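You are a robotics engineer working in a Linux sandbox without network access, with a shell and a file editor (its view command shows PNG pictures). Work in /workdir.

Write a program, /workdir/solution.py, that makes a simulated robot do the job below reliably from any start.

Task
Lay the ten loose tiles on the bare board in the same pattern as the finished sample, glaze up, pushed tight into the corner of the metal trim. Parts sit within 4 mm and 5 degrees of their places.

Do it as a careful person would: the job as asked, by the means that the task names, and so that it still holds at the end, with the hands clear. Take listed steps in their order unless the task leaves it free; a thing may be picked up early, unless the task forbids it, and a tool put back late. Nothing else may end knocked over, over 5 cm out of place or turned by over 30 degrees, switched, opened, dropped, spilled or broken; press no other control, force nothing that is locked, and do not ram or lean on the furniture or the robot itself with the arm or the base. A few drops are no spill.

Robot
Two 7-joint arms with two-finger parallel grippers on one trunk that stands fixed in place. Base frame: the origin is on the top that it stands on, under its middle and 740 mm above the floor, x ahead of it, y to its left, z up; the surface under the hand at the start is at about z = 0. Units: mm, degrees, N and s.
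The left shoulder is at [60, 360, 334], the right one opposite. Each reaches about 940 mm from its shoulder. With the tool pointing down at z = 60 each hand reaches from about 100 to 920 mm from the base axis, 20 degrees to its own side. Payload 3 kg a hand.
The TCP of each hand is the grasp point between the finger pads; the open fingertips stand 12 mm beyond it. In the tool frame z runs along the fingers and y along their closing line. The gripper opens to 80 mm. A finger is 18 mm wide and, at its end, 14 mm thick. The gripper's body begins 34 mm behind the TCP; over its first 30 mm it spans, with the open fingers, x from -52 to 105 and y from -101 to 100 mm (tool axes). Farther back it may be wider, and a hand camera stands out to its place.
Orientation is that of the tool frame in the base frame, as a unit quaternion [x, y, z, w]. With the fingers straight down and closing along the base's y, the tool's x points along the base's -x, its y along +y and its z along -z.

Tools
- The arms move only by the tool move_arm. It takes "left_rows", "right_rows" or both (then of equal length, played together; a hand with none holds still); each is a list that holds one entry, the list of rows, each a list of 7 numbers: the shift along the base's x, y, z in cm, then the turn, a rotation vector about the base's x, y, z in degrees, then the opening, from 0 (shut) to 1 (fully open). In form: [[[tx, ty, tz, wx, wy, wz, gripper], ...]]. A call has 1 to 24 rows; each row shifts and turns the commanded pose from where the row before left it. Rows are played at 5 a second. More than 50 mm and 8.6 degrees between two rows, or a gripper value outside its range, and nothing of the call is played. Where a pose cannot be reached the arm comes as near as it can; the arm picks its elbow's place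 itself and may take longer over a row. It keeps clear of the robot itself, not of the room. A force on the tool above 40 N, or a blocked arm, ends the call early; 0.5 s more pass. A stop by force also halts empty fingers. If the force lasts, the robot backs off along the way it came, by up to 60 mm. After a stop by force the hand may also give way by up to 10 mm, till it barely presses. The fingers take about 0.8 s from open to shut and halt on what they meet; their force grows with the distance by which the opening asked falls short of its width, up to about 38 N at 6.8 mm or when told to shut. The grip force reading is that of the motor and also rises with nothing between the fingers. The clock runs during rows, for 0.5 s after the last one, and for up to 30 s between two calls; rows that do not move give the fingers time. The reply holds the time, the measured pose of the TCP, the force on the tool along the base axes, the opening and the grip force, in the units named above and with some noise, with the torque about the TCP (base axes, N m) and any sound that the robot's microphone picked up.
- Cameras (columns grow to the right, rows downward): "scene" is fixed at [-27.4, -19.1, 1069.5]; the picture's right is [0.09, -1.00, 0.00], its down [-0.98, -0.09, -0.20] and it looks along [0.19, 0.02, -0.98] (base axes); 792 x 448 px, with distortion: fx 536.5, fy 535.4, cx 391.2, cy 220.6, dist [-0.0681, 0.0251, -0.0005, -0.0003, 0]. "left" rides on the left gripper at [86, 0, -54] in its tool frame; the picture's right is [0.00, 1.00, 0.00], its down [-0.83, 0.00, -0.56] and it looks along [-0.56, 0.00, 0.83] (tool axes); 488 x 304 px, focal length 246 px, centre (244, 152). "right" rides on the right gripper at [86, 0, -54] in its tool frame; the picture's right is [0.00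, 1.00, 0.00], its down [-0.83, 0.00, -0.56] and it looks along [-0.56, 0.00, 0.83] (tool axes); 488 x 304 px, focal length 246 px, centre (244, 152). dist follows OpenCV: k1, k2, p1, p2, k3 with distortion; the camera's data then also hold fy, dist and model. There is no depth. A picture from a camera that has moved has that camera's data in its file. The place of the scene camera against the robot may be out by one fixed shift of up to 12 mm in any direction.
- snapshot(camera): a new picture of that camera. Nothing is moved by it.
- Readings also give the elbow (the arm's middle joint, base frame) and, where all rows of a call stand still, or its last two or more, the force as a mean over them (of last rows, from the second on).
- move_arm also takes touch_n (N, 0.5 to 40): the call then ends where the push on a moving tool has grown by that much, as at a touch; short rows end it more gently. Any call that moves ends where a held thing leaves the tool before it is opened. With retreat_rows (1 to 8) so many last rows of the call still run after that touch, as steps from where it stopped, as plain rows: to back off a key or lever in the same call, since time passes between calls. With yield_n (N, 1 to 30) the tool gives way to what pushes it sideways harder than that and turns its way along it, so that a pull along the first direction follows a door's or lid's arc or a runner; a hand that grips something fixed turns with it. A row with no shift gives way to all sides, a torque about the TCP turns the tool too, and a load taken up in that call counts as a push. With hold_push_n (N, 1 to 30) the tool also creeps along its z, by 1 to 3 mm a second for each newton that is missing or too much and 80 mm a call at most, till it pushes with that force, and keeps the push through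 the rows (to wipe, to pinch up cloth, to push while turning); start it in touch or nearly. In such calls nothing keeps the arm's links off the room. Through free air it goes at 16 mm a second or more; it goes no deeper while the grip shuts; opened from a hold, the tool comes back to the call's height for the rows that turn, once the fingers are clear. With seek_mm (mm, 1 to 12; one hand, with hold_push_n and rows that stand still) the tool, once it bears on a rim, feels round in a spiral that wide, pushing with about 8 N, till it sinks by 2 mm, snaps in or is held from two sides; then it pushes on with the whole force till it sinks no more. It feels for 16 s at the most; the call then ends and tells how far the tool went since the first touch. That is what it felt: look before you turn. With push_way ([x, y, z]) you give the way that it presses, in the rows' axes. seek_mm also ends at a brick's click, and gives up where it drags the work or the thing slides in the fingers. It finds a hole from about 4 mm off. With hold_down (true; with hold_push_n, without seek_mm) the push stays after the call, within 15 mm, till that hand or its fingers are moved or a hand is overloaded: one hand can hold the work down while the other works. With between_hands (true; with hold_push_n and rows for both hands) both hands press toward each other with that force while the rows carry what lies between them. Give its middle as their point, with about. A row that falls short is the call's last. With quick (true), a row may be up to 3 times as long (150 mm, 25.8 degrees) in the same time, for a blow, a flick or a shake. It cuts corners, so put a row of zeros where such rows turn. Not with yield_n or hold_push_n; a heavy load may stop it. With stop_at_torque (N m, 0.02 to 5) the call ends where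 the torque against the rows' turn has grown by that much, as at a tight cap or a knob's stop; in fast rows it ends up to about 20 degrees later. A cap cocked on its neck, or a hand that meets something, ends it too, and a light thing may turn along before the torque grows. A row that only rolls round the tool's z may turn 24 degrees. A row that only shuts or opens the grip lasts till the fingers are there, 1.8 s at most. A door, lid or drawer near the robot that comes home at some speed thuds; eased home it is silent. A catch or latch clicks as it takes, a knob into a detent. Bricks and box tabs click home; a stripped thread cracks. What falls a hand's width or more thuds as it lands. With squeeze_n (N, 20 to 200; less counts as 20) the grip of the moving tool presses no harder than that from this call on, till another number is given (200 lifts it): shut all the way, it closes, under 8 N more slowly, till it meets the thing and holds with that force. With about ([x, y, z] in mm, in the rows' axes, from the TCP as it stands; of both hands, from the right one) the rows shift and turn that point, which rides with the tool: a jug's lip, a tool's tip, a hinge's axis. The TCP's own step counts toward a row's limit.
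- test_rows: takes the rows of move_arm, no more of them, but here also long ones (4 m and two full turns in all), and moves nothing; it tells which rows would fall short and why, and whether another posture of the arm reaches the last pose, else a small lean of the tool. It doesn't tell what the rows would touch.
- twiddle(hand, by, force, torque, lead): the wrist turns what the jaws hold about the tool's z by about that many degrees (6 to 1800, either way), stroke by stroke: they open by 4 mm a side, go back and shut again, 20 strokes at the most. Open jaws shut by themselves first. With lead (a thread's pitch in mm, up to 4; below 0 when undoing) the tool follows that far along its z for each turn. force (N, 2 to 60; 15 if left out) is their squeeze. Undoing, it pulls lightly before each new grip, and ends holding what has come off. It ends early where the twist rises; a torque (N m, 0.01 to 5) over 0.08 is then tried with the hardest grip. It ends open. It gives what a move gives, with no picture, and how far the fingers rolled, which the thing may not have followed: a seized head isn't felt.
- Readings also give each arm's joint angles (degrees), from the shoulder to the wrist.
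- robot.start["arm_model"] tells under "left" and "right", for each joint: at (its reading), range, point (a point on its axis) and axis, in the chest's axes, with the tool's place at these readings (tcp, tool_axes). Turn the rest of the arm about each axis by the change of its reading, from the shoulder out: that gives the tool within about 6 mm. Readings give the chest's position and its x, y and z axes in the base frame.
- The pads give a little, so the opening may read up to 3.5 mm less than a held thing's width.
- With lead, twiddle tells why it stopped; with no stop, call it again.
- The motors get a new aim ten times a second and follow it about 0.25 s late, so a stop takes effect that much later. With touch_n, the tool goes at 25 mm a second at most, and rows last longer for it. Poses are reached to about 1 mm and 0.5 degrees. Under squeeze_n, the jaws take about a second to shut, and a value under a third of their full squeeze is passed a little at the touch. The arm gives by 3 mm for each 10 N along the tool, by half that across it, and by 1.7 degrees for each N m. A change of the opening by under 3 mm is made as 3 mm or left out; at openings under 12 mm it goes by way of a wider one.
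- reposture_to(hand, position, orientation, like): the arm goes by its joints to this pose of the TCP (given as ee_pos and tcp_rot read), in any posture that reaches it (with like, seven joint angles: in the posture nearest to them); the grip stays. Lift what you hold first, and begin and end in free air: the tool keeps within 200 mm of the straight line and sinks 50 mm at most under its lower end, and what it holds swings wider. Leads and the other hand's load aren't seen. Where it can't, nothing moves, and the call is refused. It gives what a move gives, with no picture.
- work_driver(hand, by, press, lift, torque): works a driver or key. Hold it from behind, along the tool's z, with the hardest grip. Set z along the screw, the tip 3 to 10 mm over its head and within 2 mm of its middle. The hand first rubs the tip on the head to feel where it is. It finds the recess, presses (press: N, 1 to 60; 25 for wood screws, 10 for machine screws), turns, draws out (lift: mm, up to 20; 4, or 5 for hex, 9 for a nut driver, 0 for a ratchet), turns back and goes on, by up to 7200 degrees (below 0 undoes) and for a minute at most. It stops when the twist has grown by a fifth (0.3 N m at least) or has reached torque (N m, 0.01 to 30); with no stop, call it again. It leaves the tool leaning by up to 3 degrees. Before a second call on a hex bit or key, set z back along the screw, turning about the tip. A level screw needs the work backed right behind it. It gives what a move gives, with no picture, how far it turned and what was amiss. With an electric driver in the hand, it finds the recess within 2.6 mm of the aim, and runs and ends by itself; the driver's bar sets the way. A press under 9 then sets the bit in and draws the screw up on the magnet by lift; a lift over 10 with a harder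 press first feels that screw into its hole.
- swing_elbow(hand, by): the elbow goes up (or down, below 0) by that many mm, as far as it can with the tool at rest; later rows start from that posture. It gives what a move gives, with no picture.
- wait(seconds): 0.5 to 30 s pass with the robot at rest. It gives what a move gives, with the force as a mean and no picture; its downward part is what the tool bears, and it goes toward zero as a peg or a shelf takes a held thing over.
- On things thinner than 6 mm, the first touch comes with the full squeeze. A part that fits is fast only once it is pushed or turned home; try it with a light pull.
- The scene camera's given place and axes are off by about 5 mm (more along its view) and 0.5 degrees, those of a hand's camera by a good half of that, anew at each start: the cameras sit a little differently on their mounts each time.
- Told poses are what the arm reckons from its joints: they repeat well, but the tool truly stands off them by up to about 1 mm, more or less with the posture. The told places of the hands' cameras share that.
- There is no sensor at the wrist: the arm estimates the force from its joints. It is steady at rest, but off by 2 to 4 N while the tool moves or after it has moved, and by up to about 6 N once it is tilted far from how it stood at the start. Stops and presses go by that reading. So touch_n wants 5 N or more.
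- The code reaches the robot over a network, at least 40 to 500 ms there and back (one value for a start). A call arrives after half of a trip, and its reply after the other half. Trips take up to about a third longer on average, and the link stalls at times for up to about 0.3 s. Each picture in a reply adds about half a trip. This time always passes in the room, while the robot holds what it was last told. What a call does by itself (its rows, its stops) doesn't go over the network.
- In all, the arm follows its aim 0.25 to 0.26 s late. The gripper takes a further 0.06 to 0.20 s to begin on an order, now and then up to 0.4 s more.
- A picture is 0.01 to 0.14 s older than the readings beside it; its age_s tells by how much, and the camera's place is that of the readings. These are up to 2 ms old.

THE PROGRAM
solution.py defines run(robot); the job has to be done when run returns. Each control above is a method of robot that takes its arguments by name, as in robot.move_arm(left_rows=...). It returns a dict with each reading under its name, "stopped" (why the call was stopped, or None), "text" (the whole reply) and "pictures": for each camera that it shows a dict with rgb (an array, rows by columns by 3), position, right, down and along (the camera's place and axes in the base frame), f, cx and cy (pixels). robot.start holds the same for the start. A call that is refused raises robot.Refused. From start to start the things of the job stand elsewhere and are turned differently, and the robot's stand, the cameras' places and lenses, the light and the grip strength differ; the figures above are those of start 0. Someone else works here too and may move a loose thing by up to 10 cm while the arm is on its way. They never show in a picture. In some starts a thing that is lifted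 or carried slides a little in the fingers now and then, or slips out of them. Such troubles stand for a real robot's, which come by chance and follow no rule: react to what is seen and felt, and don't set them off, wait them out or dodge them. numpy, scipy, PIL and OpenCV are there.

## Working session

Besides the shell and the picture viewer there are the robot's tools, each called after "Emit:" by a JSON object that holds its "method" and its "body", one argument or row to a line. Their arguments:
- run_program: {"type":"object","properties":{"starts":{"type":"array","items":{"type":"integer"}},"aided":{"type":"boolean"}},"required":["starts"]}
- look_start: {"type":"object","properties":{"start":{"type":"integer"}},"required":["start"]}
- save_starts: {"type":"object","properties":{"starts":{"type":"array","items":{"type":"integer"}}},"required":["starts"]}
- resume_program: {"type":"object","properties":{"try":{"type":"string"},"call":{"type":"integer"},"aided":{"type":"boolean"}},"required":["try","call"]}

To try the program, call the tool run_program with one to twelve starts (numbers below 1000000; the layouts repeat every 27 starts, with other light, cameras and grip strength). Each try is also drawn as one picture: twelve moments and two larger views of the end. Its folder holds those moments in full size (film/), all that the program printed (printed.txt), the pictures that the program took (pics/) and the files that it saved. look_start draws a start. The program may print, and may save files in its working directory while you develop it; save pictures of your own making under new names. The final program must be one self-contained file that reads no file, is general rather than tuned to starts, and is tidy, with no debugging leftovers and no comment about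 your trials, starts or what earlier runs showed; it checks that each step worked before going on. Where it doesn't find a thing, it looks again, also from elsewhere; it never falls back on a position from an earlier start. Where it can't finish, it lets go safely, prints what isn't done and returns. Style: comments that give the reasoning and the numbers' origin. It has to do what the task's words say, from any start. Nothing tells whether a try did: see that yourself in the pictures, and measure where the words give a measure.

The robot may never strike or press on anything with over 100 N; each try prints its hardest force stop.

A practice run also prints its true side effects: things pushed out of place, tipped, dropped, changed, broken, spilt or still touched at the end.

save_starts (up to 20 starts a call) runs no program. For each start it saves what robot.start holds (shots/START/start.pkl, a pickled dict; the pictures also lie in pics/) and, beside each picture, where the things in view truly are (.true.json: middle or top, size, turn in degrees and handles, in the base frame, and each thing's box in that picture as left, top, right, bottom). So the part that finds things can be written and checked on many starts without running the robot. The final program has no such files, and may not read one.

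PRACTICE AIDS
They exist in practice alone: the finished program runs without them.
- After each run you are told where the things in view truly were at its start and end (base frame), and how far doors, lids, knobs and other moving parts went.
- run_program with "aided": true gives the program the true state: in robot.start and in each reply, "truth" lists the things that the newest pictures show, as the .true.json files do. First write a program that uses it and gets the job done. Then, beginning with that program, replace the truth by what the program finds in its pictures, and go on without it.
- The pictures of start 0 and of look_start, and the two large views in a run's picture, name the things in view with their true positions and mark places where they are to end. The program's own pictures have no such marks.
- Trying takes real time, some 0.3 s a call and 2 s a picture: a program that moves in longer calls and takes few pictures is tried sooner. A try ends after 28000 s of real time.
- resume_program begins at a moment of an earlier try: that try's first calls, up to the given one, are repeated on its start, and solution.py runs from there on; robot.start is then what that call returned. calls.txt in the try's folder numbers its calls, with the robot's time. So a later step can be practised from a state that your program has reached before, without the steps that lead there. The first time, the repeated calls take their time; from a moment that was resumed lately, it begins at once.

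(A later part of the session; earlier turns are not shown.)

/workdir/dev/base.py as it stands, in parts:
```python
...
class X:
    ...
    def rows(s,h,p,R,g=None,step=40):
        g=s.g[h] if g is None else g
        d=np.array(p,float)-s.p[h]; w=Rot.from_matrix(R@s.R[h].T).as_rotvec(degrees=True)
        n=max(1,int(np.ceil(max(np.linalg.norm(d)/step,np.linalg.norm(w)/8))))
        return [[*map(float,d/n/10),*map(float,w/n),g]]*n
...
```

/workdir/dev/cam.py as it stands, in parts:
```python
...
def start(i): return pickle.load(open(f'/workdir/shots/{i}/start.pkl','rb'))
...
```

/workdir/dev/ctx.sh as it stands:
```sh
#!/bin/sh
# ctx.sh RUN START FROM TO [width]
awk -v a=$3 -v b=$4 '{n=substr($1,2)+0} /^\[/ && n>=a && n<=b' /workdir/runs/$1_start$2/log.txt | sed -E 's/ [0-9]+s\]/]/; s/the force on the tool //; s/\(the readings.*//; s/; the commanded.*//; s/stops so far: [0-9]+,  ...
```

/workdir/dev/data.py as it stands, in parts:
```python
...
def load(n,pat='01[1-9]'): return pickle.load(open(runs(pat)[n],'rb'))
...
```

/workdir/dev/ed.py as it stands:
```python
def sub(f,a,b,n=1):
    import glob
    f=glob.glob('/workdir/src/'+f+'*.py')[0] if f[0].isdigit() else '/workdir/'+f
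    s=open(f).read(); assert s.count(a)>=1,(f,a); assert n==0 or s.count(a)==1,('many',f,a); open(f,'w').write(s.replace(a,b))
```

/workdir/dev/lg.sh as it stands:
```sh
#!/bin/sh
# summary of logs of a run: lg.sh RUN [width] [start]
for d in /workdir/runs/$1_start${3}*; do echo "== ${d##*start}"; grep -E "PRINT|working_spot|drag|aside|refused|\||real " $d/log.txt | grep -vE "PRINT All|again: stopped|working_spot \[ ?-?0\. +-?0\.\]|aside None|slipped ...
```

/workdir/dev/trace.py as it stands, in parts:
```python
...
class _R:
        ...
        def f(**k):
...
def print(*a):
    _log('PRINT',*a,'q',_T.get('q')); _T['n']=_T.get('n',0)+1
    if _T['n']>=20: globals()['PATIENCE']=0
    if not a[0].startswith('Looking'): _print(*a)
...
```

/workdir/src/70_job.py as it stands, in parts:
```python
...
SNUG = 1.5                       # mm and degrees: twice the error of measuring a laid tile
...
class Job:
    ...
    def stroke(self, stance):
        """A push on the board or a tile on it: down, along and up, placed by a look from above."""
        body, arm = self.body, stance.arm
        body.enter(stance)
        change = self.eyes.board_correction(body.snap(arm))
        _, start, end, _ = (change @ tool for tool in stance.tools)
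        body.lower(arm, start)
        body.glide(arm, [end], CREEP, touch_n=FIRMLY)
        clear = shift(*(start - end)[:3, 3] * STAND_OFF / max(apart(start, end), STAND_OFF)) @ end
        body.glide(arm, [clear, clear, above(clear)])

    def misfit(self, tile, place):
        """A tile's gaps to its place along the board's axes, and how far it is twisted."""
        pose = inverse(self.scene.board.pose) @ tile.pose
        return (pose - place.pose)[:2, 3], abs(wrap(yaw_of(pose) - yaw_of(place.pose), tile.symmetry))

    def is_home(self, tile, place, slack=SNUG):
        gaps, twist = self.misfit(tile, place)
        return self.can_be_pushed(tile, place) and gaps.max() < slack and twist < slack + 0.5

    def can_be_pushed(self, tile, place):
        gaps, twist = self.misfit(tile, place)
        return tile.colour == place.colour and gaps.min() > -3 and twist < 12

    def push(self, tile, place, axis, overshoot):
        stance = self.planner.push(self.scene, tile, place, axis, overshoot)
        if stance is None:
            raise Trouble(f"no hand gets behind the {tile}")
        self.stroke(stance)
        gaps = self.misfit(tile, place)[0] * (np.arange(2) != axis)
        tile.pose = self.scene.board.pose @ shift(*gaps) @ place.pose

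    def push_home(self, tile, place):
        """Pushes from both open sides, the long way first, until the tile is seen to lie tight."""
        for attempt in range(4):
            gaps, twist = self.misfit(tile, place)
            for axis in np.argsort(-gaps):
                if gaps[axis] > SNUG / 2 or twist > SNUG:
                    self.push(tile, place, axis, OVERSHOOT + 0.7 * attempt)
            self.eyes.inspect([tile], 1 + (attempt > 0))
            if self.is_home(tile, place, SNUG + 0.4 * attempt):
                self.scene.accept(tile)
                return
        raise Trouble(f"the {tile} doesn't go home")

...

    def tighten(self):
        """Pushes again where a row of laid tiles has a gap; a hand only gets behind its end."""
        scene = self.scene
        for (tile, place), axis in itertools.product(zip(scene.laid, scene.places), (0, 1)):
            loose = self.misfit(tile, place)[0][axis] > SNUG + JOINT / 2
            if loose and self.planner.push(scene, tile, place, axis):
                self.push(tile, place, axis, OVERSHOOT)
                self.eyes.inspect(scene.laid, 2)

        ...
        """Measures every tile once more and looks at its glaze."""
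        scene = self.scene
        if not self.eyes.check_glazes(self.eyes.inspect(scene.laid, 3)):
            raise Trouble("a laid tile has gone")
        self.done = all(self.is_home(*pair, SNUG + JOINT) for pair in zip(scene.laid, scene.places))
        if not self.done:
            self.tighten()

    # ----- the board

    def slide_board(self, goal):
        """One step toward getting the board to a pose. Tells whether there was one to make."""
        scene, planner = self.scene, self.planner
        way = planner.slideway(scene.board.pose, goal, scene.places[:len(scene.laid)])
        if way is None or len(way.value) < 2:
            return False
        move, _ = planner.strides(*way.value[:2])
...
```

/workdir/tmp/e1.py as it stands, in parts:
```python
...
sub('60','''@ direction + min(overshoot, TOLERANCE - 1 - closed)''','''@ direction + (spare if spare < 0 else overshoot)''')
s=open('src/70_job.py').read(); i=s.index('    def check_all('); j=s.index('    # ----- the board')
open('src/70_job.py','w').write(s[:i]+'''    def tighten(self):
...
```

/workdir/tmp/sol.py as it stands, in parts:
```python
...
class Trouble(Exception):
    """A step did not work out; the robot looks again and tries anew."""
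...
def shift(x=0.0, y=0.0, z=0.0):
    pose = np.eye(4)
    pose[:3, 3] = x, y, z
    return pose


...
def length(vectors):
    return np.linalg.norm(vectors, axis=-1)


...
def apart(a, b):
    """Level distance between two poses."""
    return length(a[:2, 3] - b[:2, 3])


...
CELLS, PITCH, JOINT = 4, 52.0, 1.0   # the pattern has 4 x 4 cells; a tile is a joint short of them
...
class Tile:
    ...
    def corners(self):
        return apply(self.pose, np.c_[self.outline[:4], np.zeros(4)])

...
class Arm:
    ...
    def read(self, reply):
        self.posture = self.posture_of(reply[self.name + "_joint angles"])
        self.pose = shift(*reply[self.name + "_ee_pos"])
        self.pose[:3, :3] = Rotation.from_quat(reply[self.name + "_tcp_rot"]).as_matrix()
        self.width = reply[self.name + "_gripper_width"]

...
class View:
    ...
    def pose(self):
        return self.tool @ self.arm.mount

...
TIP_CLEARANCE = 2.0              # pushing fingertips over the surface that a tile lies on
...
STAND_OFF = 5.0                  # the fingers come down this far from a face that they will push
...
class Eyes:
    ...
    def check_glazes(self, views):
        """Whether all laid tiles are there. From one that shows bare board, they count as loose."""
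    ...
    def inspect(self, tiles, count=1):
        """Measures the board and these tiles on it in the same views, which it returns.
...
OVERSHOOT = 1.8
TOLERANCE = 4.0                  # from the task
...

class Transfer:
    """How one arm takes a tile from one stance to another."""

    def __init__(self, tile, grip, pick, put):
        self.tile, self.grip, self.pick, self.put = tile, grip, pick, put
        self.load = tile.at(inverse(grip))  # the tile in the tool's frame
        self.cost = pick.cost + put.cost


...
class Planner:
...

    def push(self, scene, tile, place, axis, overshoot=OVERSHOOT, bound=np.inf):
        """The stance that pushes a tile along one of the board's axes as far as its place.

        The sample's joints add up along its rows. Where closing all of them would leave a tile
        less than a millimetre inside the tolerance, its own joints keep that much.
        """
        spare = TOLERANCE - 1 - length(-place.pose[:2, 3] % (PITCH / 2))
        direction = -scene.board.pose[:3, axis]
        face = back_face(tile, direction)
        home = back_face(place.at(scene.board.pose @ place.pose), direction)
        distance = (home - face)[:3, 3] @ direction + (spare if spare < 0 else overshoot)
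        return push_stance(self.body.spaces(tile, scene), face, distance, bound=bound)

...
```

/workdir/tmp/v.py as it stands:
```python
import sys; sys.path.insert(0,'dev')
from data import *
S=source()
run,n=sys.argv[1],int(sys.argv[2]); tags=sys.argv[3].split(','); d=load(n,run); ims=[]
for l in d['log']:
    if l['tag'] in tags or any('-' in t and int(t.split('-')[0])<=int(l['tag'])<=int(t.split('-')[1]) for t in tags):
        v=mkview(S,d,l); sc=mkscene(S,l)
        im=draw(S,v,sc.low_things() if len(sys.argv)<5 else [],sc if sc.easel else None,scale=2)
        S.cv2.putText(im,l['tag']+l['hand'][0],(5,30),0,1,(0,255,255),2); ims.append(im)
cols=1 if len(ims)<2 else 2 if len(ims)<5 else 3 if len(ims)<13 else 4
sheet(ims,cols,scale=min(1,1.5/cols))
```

```bash
cd /workdir && python3 dev/check.py 024; sh dev/lg.sh 024 110 | grep -v "): touch$"
```

```text
024_start209 nominal 4.0 tight 1.4 twist 0.4 tilt 0 n=10 board moved [1. 0.] 1.0
024_start211 nominal 3.7 tight 1.1 twist 0.5 tilt 0 n=10 board moved [-1.  0.] 0.0
024_start214 nominal 3.4 tight 1.2 twist 0.1 tilt 0 n=10 board moved [ 1. -1.] -1.0
024_start215 nominal 3.8 tight 1.0 twist 0.1 tilt 0 n=10 board moved [0. 0.] 0.0
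024_start217 nominal 3.3 tight 0.7 twist 0.4 tilt 0 n=10 board moved [ 6. -5.] -1.0
024_start218 nominal 3.0 tight 1.3 twist 0.7 tilt 0 n=10 board moved [ 4. -2.] 0.0
024_start219 nominal 3.9 tight 1.2 twist 0.2 tilt 0 n=10 board moved [1. 0.] 0.0
024_start221 nominal 3.2 tight 2.2 twist 0.5 tilt 0 n=10 board moved [-1. -3.] 1.0
024_start222 nominal 3.7 tight 0.8 twist 0.2 tilt 0 n=10 board moved [1. 1.] -1.0
024_start224 nominal 3.2 tight 1.6 twist 0.6 tilt 0 n=10 board moved [ 2. -4.] 0.0
024_start226 nominal 3.5 tight 1.9 twist 0.7 tilt 0 n=10 board moved [ 3. -4.] -2.0
024_start227 nominal 3.5 tight 1.1 twist 0.5 tilt 0 n=10 board moved [3. 0.] 1.0
== 209
[101] reposture_to | stopped (right hand): the held thing left the tool
[110] drag white [316.9 63. 19. 163.8 6.3] ('r[291.6 70.3 89.9 163.8 0. ]c0.0', array([292.9, 70. , 12.7, 163.
[116] the right hand fell short. q [0.82]
[393] drag white [ 208.9 -327.4 0. 92. 0. ] ('l[ 252.8 -280.3 72.9 -133. 15. ]c3.9', array([ 256.6, -276.2, 0.
[459] real 793 cpu 56
== 211
[169] the blue isn't where it should be. q [0.03]
[279] move_arm | stopped in row 2 (left hand): the held thing left the tool
[442] real 757 cpu 52
== 214
[458] real 742 cpu 51
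== 215
[128] the white isn't where it should be. q [0.0]
[438] real 759 cpu 48
== 217
[57] working_spot [-160. -50.] (283s)
[57] aside yellow l[410.1 181.1 14.8 40.1 15. ]c0.6 -> l[ 533.3 -120. 14.8 180. 15. ]c0.1 grip -13 cost 2.3 
[73] aside blue l[328.4 25.6 12.9 8.1 0. ]c0.0 -> l[ 340. -120. 12.9 0. 0. ]c0.0 grip -0 cost 1.4 
[86] aside blue r[414.9 292.1 14.8 -28.6 15. ]c0.8 -> r[580. 46.7 14.8 90. 15. ]c0.2 grip -13 cost 3.3 
[594] the right hand fell short. q [0.94]
[624] real 1513 cpu 339
== 218
[57] working_spot [ 0. -24.] (16s)
[387] move_arm | head pan, tilt: [-11.0, 67.8] stopped in row 2 (right hand): the held thing left the tool
[404] move_arm | head pan, tilt: [-11.0, 67.8] stopped in row 2 (right hand): the held thing left the tool
[477] real 811 cpu 70
== 219
[130] no clear way to carry the white. q [0.75]
[396] aside white r[ 229.9 -553.9 14.8 -32.5 15. ]c1.5 -> r[ 441.3 -300. 14.8 0. 15. ]c0.0 grip -19 cost 3.1 (
[403] the white isn't where it should be. q [0.0]
[457] real 845 cpu 65
== 221
[58] working_spot [ -0. 200.] (126s)
[58] aside green r[ 138.1 53.4 12.9 -131.6 0. ]c0.7 -> r[340. -60. 12.9 90. 0. ]c0.0 grip -0 cost 1.5 
[76] aside white r[327.4 168.1 12.9 32.4 0. ]c0.0 -> r[460. -60. 12.9 0. 0. ]c0.0 grip -0 cost 1.8 
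[107] refused left [ 35.8 -16.7 9. -164. -30.9 109.3 -25.7] [ 82.7 24.1 -62.4 -153.3 -141.7 202.6 75.2]
[373] the left hand didn't get down. q [0.81]
[752] real 1469 cpu 195
== 222
[57] working_spot [ -0. -120.] (46s)
[57] aside blue l[393.3 55.6 12.9 14.6 0. ]c0.0 -> l[580. 180. 12.9 0. 0. ]c0.0 grip -0 cost 1.9 
[301] move_arm | stopped in row 2 (left hand): passed its limit at 40 N 
[301] the left hand fell short. q [0.93]
[511] real 1005 cpu 94
== 224
[57] working_spot [ 0. 80.] (57s)
[57] aside yellow l[ 287. -237.5 12.9 158.6 0. ]c0.0 -> l[400. 300. 12.9 0. 0. ]c1.1 grip -0 cost 6.2 (6s)
[71] aside white l[ 161.1 -227.6 14.8 -166.6 15. ]c0.3 -> l[541.3 360. 14.8 180. 15. ]c0.0 grip -21 cost 8.2 
[156] the white isn't where it should be. q [0.0]
[218] the white isn't where it should be. q [0.58]
[327] no clear way to carry the green. q [0.87]
[483] no clear way to carry the white. q [0.81]
[637] real 1331 cpu 140
== 226
[61] working_spot [ 0. 200.] (152s)
[61] aside green r[256.9 203.1 12.9 2.2 0. ]c0.0 -> r[460. -60. 12.9 0. 0. ]c0.0 grip -0 cost 2.2 
[80] aside white r[449.3 174.6 12.9 41.7 0. ]c0.0 -> r[520. 180. 12.9 90. 0. ]c0.0 grip -0 cost 0.5 
[93] aside white r[230.7 87.1 12.9 127.8 0. ]c0.0 -> r[580. 60. 12.9 0. 0. ]c0.0 grip -0 cost 2.3 
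[705] real 1459 cpu 210
== 227
[57] working_spot [-50. 0.] (21s)
[57] aside white r[ 411.9 -132.9 12.9 87.3 0. ]c0.5 -> r[ 580. -240. 12.9 0. 0. ]c0.0 grip -0 cost 5.6 
[161] the white isn't where it should be. q [0.0]
[456] real 784 cpu 64
```

```bash
cd /workdir && sh dev/ctx.sh 024 222 285 315 | cut -c1-150; echo; sh dev/ctx.sh 024 217 575 624 | cut -c1-230; echo; sh dev/ctx.sh 024 221 362 395 | cut -c1-150;  echo; sh dev/ctx.sh 024 209 110 128 | cut -c1-150; grep -l "head pan" runs/*/log.txt; python3 - <<'E'
import pickle,glob
print([f.split('/')[1] for f in sorted(glob.glob('shots/*/start.pkl')) if 'head' in pickle.load(open(f,'rb'))['text']])
E
```

```text
[288] board_correction [ 0.1 -0.5] -0.0 q[0.92] 
[290] lower [268.3 -30.7 25.6] off [-0.3 -0.4 0. ] dF [ 1.1 0. -0.4]
[293] tile_correction green [ 0.5 -0.4] -0.1 q[1.0] 
[296] board_correction [ 0.4 -0.5] 0.2 q[0.93] 
[298] lower [270.3 8.4 26.7] off [ 0. -0.4 0. ] dF [0.2 2. 0.1]
[301] move_arm | stopped in row 2 (left hand): passed its limit at 40 N 
[301] PRINT Looking again: the left hand fell short. q [0.93]
[310] take_stock board [322.1 -25.6 0. 88.5 0. ] y[ 396 -354 0 66 0] g[150 234 0 134 0] g[479 244 0 88 0] w[333 395 0 15 0] g[268 -54 13 178 0] (4s)
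[312] board_correction [-0.4 -0.5] 0.0 q[0.88] 
[314] lower [202.3 -52.3 26.7] off [-0.2 0.1 0.2] dF [0.4 0.6 0.6]

[577] inspect board [297.4 254.9 86.5] q[0.99] [-0. 0. 0.][-0.5 0.1 0.1][-0.1 0.3 0.1][-0.6 0.4 0.1][-0.7 0.8 0.2][0.1 0.3 0. ][-0.7 -0.2 0.9][ 0.2 -2
[579] board_correction [0.4 0.9] -0.1 q[0.92] 
[581] lower [289.9 127.5 27.8] off [-0.1 -0.2 0.3] dF [-1.6 1.2 0. ]
[584] stroke r[291.9 164.5 74.2 86.5 8. ]c0.1 F [ 1.4 -14.5 -0.2] 
[588] inspect board [299.5 283.3 86.2] q[0.99] [ 0.1 -0. 0.2][0. 0.1 0.1][-0.1 0.3 0.1][-0.2 0.3 0. ][-0.2 0.6 0.4][-0.1 0.2 0.2][-0.3 -0.3 0.3][ 0. -
[590] board_correction [-0.4 -0.4] -0.0 q[0.94] 
[592] lower [427.4 274.5 27.8] off [-0.1 -0.4 0.5] dF [-0.1 -3.9 -1.6]
[594] PRINT Looking again: the right hand fell short. q [0.94]
[603] take_stock board [264.4 285.7 0. 85.9 0. ] 
[605] board_correction [-0.1 -0.3] -0.1 q[0.93] 
[607] lower [392.6 276.1 27.8] off [ 0.2 -0.1 -0. ] dF [0.5 0. 0.9]
[610] stroke r[373.3 277.9 73.4 -4.1 8. ]c0.2 F [ 9.3 -1.4 -0.9] 
[615] inspect board [256.2 285.6 85.9] q[0.99] [ 0. -0.1 0. ][ 0.1 -0.2 0. ][-0.1 0.2 0. ][-0.1 0.3 0.1][0.1 0.8 0.3][0.2 0.6 0.1][-0.3 -1.5 0.1][-0.2
[621] inspect board [256.2 286.1 85.8] q[0.99] [-0.3 0.1 0.1][ 0. -0.1 0.1][-0.1 0.3 0.3][-0.3 0.2 0. ][-0.3 0.7 0.1][0. 0.3 0.3][-0.3 0.7 0. ][ 0. -2
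[624] PRINT All tiles lie tight in the sample's pattern. q [0.99]
[624] real 1513 cpu 339

[363] stroke r[316.7 72.7 71.7 91.2 0. ]c0.0 F [-0.5 -5.1 0.9] 
[365] inspect board [ 284.3 179.3 -178.7] q[1.0] [ 0. -0.4 0.2] 
[365] fetch green l[372.2 668.3 15.8 -7.7 30. ]c0.2 -> l[238.9 174. 28.5 -88.7 30. ]c0.2 grip 2 cost 3.7 (3s)
[371] tile_correction green [ 1.1 -1. ] -0.0 q[0.81] 
[373] move_arm | stopped in row 3 (left hand): touch
[373] lower [373.3 667.3 15.8] off [-0. 0.1 11.4] dF [ 0.8 -2.1 0.6]
[373] PRINT Looking again: the left hand didn't get down. q [0.81]
[382] take_stock board [ 284.3 179.3 0. -178.7 0. ] g[409 795 0 174 0] g[371 668 0 172 0] y[115 229 0 68 0] w[354 574 0 102 0] (4s)
[382] fetch green l[411.1 795.2 15.8 -5.6 30. ]c0.2 -> l[238.9 174. 28.5 -88.7 30. ]c0.2 grip 2 cost 3.7 (6s)
[384] tile_correction green [-0.1 -0.7] 0.1 q[0.85] 
[386] lower [411. 794.5 15.8] off [0.3 0.3 0.1] dF [-2.6 -0.2 1.9]
[391] board_correction [1.1 0.1] -0.5 q[0.84] 
[393] lower [240. 174.1 28.5] off [ 0.9 -0.1 -0.2] dF [-0.7 -0.6 1.6]

[110] take_stock board [253.7 81.7 0. 179.5 0. ] g[287 368 0 120 0] g[424 254 0 97 0] g[207 -99 0 -2 0] y[393 465 0 80 0] w[271 252 0 167 0] b[ 188 -1
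[110] aside None 
[110] drag white [316.9 63. 19. 163.8 6.3] ('r[291.6 70.3 89.9 163.8 0. ]c0.0', array([292.9, 70. , 12.7, 163.8, 0. ])) 
[113] move_arm | stopped in row 15 (right hand): touch
[113] lower [315.6 63.3 36.9] off [-0.1 0.3 7.7] dF [ 1.9 0.8 -0.1]
[116] PRINT Looking again: the right hand fell short. q [0.82]
[124] take_stock board [253.9 81.5 0. 179.5 0. ] g[287 368 0 120 0] g[423 253 0 97 0] g[206 -99 0 -2 0] y[393 465 0 80 0] w[271 252 0 167 0] b[ 188 -1
[124] fetch white r[302.4 67.2 25.6 165.6 0. ]c0.0 -> r[251.9 139. 25.6 -0.5 0. ]c0.0 grip -0 cost 0.0 
[127] tile_correction white [-0.3 -0. ] -0.1 q[0.76] 
runs/020_start197/log.txt
runs/024_start218/log.txt
['27']
```

View /workdir/runs/024_start218/film.png

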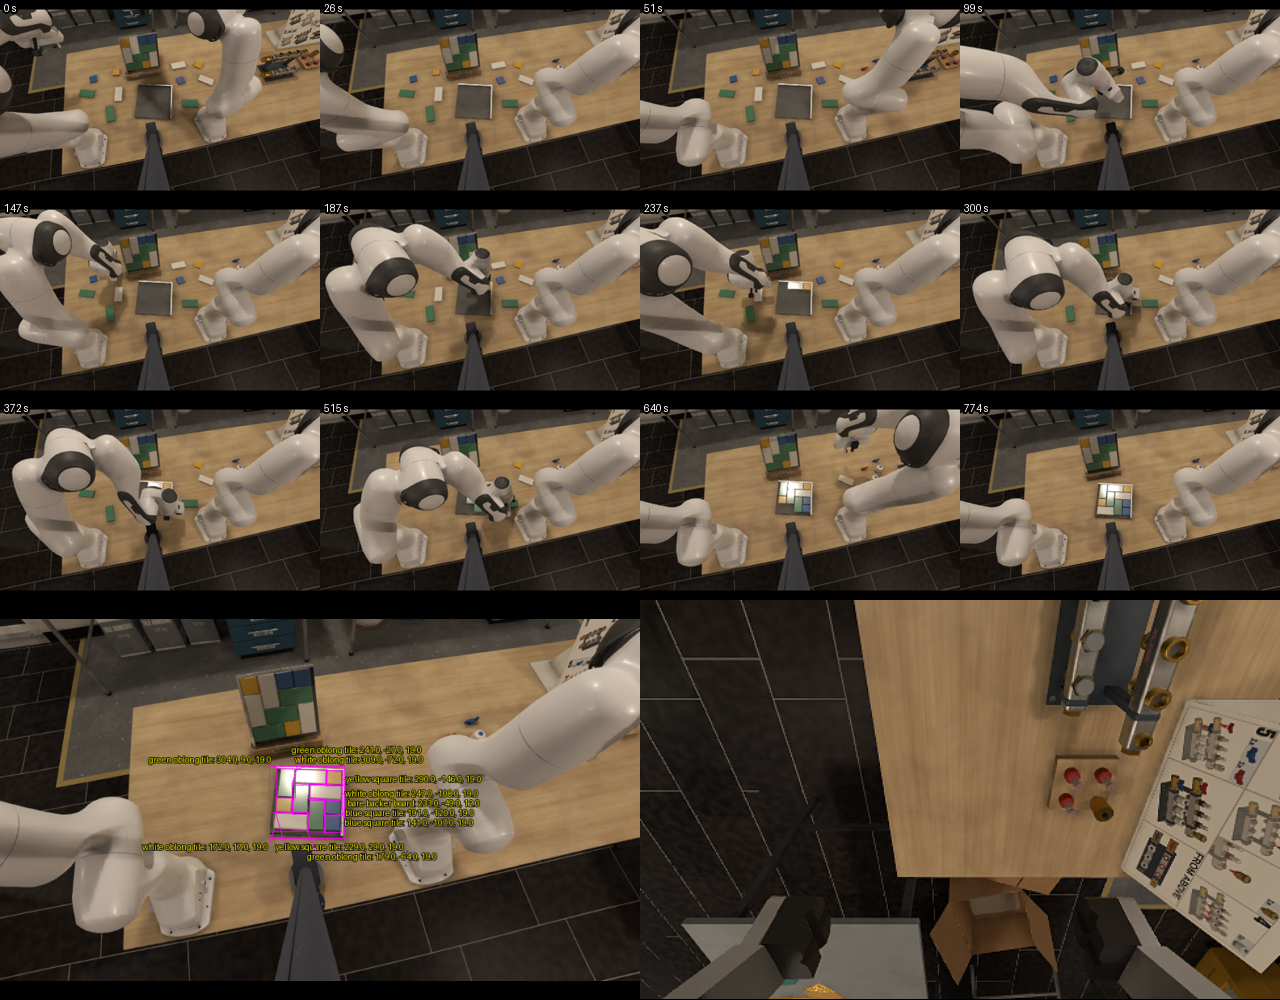

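```bash
cd /workdir && python3 tmp/v.py 024 222 296-305 && cp tmp/o.png tmp/o1.png; python3 tmp/v.py 024 221 371-378; python3 - <<'E'
import pickle,re,glob,numpy as np
np.set_printoptions(precision=1,suppress=True,linewidth=200)
d=pickle.load(open('/workdir/runs/024_start222/data.pkl','rb'))
for l in d['log']:
    if 292<int(l['tag'])<306: print(l['tag'],l['Q']['left'],[(t['name'][:5],t['centre'],t['yaw'],t['tilt']) for t in l['truth'] if 'board' in t['name'] or 'green' in t['name'] and t['centre'][2]>10])
for f in sorted(glob.glob('runs/024*/log.txt')):
    l=[l for l in open(f) if ' inspect ' in l][-1]
    M=np.array([x.split() for x in re.findall(r'\[([^\[\]]*)\]',l.split('q[')[1])],float); print(f[5:17],M[:,0],M[:,1],M[:,2].max())
E
sed -n '297,303p' runs/024_start222/calls.txt
```

```text
293 [ -61.2   16.9   -0.6 -147.3    0.9  164.2  119.2] [('bare ', [322.0, -25.0, 12.0], 179.0, 0), ('green', [269.0, -31.0, 19.0], -2.0, 0)]
296 [ -61.3   11.1    1.8 -154.1   -1.2  165.5   33.4] [('bare ', [322.0, -25.0, 12.0], 179.0, 0), ('green', [269.0, -31.0, 19.0], -2.0, 0)]
304 [ -53.9  -14.7   -4.3 -154.    -0.1  138.2   31.5] [('bare ', [322.0, -25.0, 12.0], 179.0, 0), ('green', [268.0, -52.0, 19.0], -1.0, 0)]
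024_start209 [-0.2 -0.1 -0.1 -0.4 -0.7 -0.1 -0.6  0.2 -0.3  0.4] [-0.2 -0.1  0.2  0.3  1.   0.3  1.9 -2.   0.4  1. ] 0.7
024_start211 [-1.9  0.6 -0.4 -1.4 -0.6  0.2 -0.4  0.3  0.3  1.3] [-2.  -0.4  0.4 -0.3  0.1 -2.  -1.6 -2.  -0.4  0.2] 0.6
024_start214 [-0.8 -0.4 -0.6 -1.8 -1.3 -0.1 -0.3  0.3  0.3  1.4] [-0.1 -0.3 -0.2  0.4  1.2  0.3  0.1 -1.1 -0.4  0.6] 0.5
024_start215 [-0.5 -0.6 -0.7 -0.9 -0.9 -0.3 -0.6  0.   0.2  1.1] [-0.5 -0.4 -0.1 -0.   0.5  0.3 -1.1 -1.8 -0.4  0.3] 0.6
024_start217 [-0.3  0.  -0.1 -0.3 -0.3  0.  -0.3  0.   0.2  0.6] [ 0.1 -0.1  0.3  0.2  0.7  0.3  0.7 -2.2 -0.6  0.2] 0.5
024_start218 [-0.1  0.1 -0.1 -0.1 -0.3 -0.1 -0.3  0.2  0.1  0.3] [-0.4 -0.2 -0.2 -0.3  0.3 -0.1  0.9 -0.9 -0.4  0.8] 0.4
024_start219 [-0.4 -0.4 -0.3 -0.1 -0.4  0.2 -0.5  0.2  0.1  1.9] [-0.4 -0.3  0.2  0.4  0.9  0.6  0.3 -1.8  0.   1.3] 0.3
024_start221 [-0.1 -0.3 -0.2 -0.3 -0.4  0.1 -0.2  1.   0.1  0.4] [-0.7 -0.5 -0.4  1.2  1.7  0.4  0.9  0.7  1.3  1.7] 0.7
024_start222 [-0.7 -0.1 -0.3  0.3 -2.   0.1 -0.4 -0.   0.2  0.4] [-1.  -0.2 -0.2  0.2  0.7  0.3  1.  -0.5 -0.7  0.2] 0.8
024_start224 [-0.3 -0.7 -0.4 -0.  -0.3 -0.  -0.5  0.5  0.2  0.8] [-0.2 -0.4 -0.3 -0.2  0.6  0.6  0.5  0.9  1.1  1.9] 1.1
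024_start226 [ 0.1  0.   0.7  0.2  0.1  0.2 -0.3  0.7 -0.1  0.5] [-0.5 -0.3 -0.2  0.7  1.7 -0.9  0.9  1.5  1.1  1.6] 0.6
024_start227 [-0.2  0.  -0.3 -0.1 -0.4 -0.1 -0.4  0.3  0.3  0.6] [-0.2 -0.3 -0.3  0.2  0.8  0.8 -1.1 -1.3 -0.2  1.4] 0.3
297 528.4 s test_rows
298 531.3 s move_arm
299 531.5 s test_rows
300 535.2 s move_arm
301 536.2 s move_arm
302 537.3 s move_arm
303 539.0 s reposture_to
```

View /workdir/tmp/o1.png

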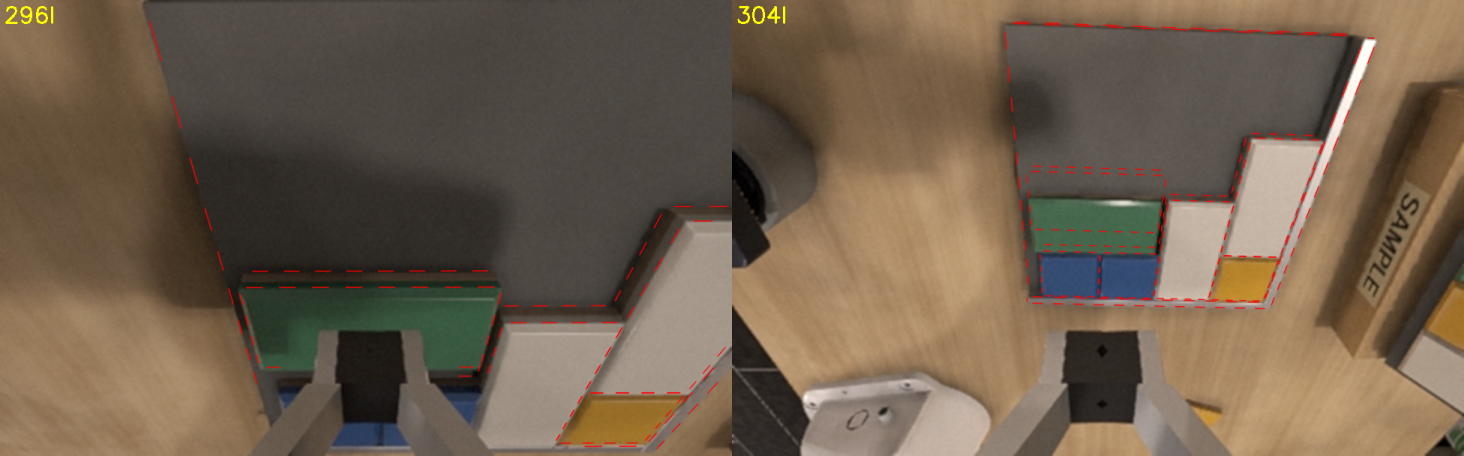

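View /workdir/tmp/o.png

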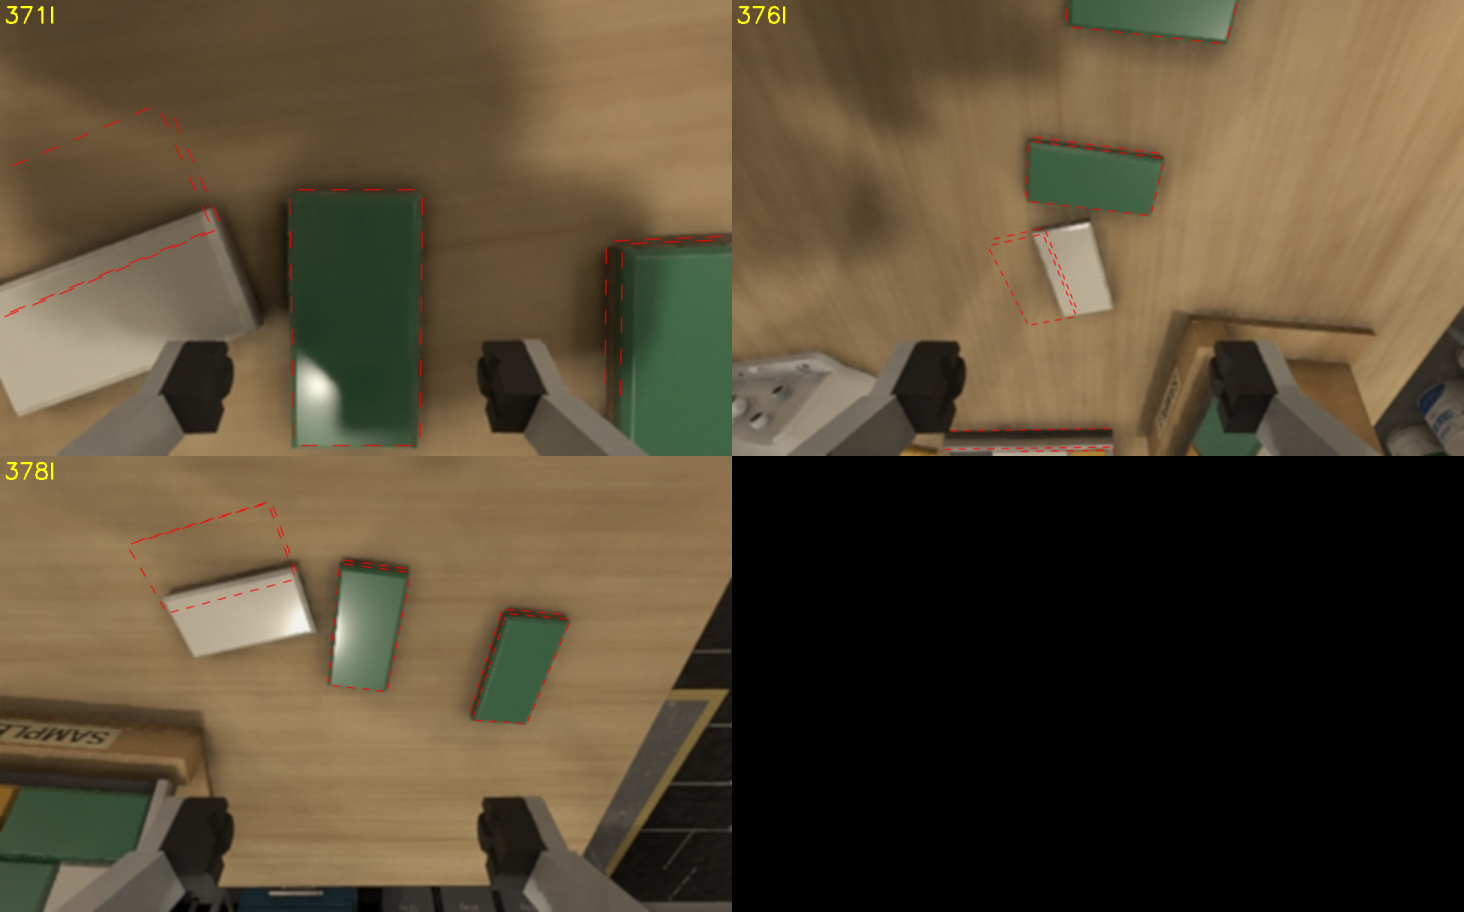

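```bash
cd /workdir && python3 - <<'E'
import sys; sys.path.insert(0,'dev')
from ed import sub
sub('60','''    def push(self, scene, tile, place, axis, overshoot=OVERSHOOT, bound=np.inf):
        """The stance that pushes a tile along one of the board's axes as far as its place.

        The sample's joints add up along its rows. Where closing all of them would leave a tile
        less than a millimetre inside the tolerance, its own joints keep that much.
        """
        spare = TOLERANCE - 1 - length(-place.pose[:2, 3] % (PITCH / 2))
''','''    def push(self, scene, tile, place, axis, extra=0.0, bound=np.inf):
        """The stance that pushes a tile along one of the board's axes as far as its place."""
''')
sub('60','''(spare if spare < 0 else overshoot)''','''(-kept_joint(place) or OVERSHOOT) + extra''')
sub('60','''class Transfer:''','''def kept_joint(place):
    """The gap that a tile is left with.

    The sample's joints add up along its rows. Where closing all of them would take a tile to
    within a millimetre of the tolerance, it keeps its own.
    """
    closed = length(-place.pose[:2, 3] % (PITCH / 2))
    return JOINT if closed > TOLERANCE - 1 else 0.0


class Transfer:''')
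sub('70','''        return self.can_be_pushed(tile, place) and gaps.max() < slack and twist < slack + 0.5
''','''        tight = gaps.max() < slack + kept_joint(place) and twist < slack + 0.5
        return tight and self.can_be_pushed(tile, place)
''')
sub('70','''    def push(self, tile, place, axis, overshoot):
        stance = self.planner.push(self.scene, tile, place, axis, overshoot)''','''    def push(self, tile, place, axis, extra):
        stance = self.planner.push(self.scene, tile, place, axis, extra)''')
sub('70','''                if gaps[axis] > SNUG / 2 or twist > SNUG:
                    self.push(tile, place, axis, OVERSHOOT + 0.7 * attempt)''','''                if gaps[axis] > SNUG / 2 + kept_joint(place) or twist > SNUG:
                    self.push(tile, place, axis, 0.7 * attempt)''')
s=open('src/70_job.py').read(); i=s.index('    def tighten('); j=s.index('    # ----- the board')
open('src/70_job.py','w').write(s[:i]+'''    def loose_rows(self, slack):
        """(tile, place, axis) at the end of each full row whose gaps add up to over the slack."""
        return [(tile, place, axis) for tile, place in zip(self.scene.laid, self.scene.places)
                for axis in (0, 1) if place.corners()[:, axis].max() > (CELLS - 0.5) * PITCH
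                and self.misfit(tile, place)[0][axis] > slack]

    def tighten(self):
        """Pushes loose rows together; against a whole row the arm gives by a millimetre more."""
        for end in self.loose_rows(SNUG + JOINT / 2):
            if self.planner.push(self.scene, *end):
                self.push(*end, 1.0)
                self.eyes.inspect(self.scene.laid, 2)

    def check_all(self):
        """Measures every tile once more and looks at its glaze."""
        if not self.eyes.check_glazes(self.eyes.inspect(self.scene.laid, 3)):
            raise Trouble("a laid tile has gone")
        self.done = not self.loose_rows(SNUG + JOINT)
        if not self.done:
            self.tighten()

'''+s[j:])
sub('70','''        clear = shift(*(start - end)[:3, 3] * STAND_OFF / max(apart(start, end), STAND_OFF)) @ end
''','''        back = (start - end)[:2, 3] * STAND_OFF / max(apart(start, end), STAND_OFF)
        clear = shift(*back, TIP_CLEARANCE) @ end   # off the face first, or the pads would lift it
''')
E
awk 'length>100 {print FILENAME":"FNR": "$0}' src/*.py
```

```text
src/10_things.py:20: TALLEST = 340.0                      # what is allowed for where things are unknown: the easel and a third
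src/10_things.py:137:                           pieces([(a, b), (a, a), (b, a), (b, 0), (0, 0), (0, b), (a, b)], TRIM_TOP, 20),
src/10_things.py:168:                 box(self.pose @ FACE_ON_EASEL, (-114, -114, -TRIM_TOP), (114, 114, 0), margin, margin)]
src/10_things.py:189:         fences = [box(np.eye(4), (-400, low, 0), (1100, high, TALLEST)) for low, high in self.fenced]
src/10_things.py:193:         return [each for thing in self.low_things() if thing is not without for each in thing.boxes()]
src/20_arm.py:156:             q4 = (np.arctan2(UPPER_ARM, ELBOW_OFFSET) + np.arctan2(FOREARM, ELBOW_OFFSET) - 2 * np.pi
src/30_plan.py:131:         """Whether a sweep keeps its margins. From an end that is short of one, the gap must grow."""
src/30_plan.py:155:             fine &= tilt_of(carried).max() < 6 and -6 < detour[:, 2].min() and detour[:, 2].max() < 20
src/40_see.py:11: SHADES = {"yellow": (0.05, -0.50, 0.05), "blue": (-0.42, 0.55, -0.35), "green": (-0.46, 0.06, -0.15),
src/45_find.py:58:         peaks = (best > least) & (best == ndimage.maximum_filter(best, int(2 * half[1] / self.STEP)))
src/45_find.py:114:     strip = np.linspace((-distance, -90, 0), (-distance, 90, 0), 19)[:, None] + np.outer((-2, 0, 2), (1, 0, 0))
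src/45_find.py:122:             found += list(blue[view.shades_at(points[:, 1]) != SHADE["unseen"]] - view.wood[1:].sum())
src/45_find.py:163:         before = [[[tuple(cell - step) for cell in np.array(shape) if tuple(cell - step) not in shape
src/45_find.py:164:                     and min(cell - step) >= 0] for step in np.eye(2, dtype=int)] for shape in shapes]
src/45_find.py:177:     for _, middle in plan.rectangles(covered, plan.covered, BOARD_MIDDLE[:2, 3] + TRIM_WIDTH, 0.5)[:3]:
src/45_find.py:224:                 echo = np.mean(box_gaps(tile.at(shift(z=-TILE_HEIGHT) @ tile.pose).balls(), known) < -5)
src/45_find.py:244:     footprint[footprint] = ((box_gaps(spots, solids) > 0) & (ball_gaps(spots[:, None], robot_balls[None]) > 15)
src/50_move.py:38:         return View(picture, arm, np.vstack([fixed_balls(self.arms), other.outline(other.posture)[0], *own]))
src/50_move.py:62:             count = int(max(length(move) / row, length(spin) / 6)) + 1   # well inside a row's limits
src/50_move.py:67:                 rows.append((target, opening, [*(move / count / 10).tolist(), *(spin / count).tolist()]))
src/50_move.py:120:             # The joints may share a turn a little otherwise than asked, so each hop is checked anew.
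src/55_ways.py:51:             found.append((penalty + abs(offset) / 18 + 2 * (abs(offset) > 24), shift(offset) @ tool))
src/55_ways.py:68:     return cheapest(options, lambda tool, gap: space.stance([above(tool), tool], gap, gripping=True))
src/55_ways.py:86:         end = face @ shift(distance - front[0], -front[1], BOARD_RISE * distance * bool(opening)) @ tool
src/55_ways.py:90:                      for penalty, yaw, lean in (BOARD_PUSHES if opening else TILE_PUSHES)], make, bound)
src/55_ways.py:111:     middle = flat_pose(*tile.pose[:2, 3], np.degrees(np.arctan2(direction[1], direction[0])), tile.pose[2, 3])
src/58_look.py:40:             for arm in arms or self.body.arms for aside in (0, -30, 30) for by in (0, -15, 15, -30)])
src/58_look.py:122:         scene.loose = [tile for tile in scene.loose if not in_sight(views, tile, scene.solids([tile]))
src/60_choose.py:155:         return cheapest([(distance / 40 + 2 - 8 * direction @ tile.pose[:3, 2], distance * direction)
src/60_choose.py:195:         return all(self.board_push(self.scene.supposing(start @ shift(*move * done), laid, []), move,
src/60_choose.py:222:         return cheapest([(0.6 * len(self.tiles_in(self.track(way, 12))), way) for way in ways], make)
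src/60_choose.py:231:             options = [(penalty, space, goal, grip) for space in spaces for penalty, grip in grips(goal)]
src/60_choose.py:260:         distances = [0] + [sign * each for each in (24, 50, 80, 120, 160, 200, 250, 300) for sign in (1, -1)]
src/60_choose.py:262:                           start @ shift(*move)) for move in itertools.product(distances, repeat=2)], make)
src/70_job.py:114:         return (pose - place.pose)[:2, 3], abs(wrap(yaw_of(pose) - yaw_of(place.pose), tile.symmetry))
src/70_job.py:154:             if len(strays) == 1 and self.can_be_pushed(tile, place) and planner.can_push(tile, place):
src/70_job.py:165:         near = [box(scene.board.pose @ shift(*place.pose[:2, 3]), (-30, -30, 0), (110, 110, TRIM_TOP))]
```

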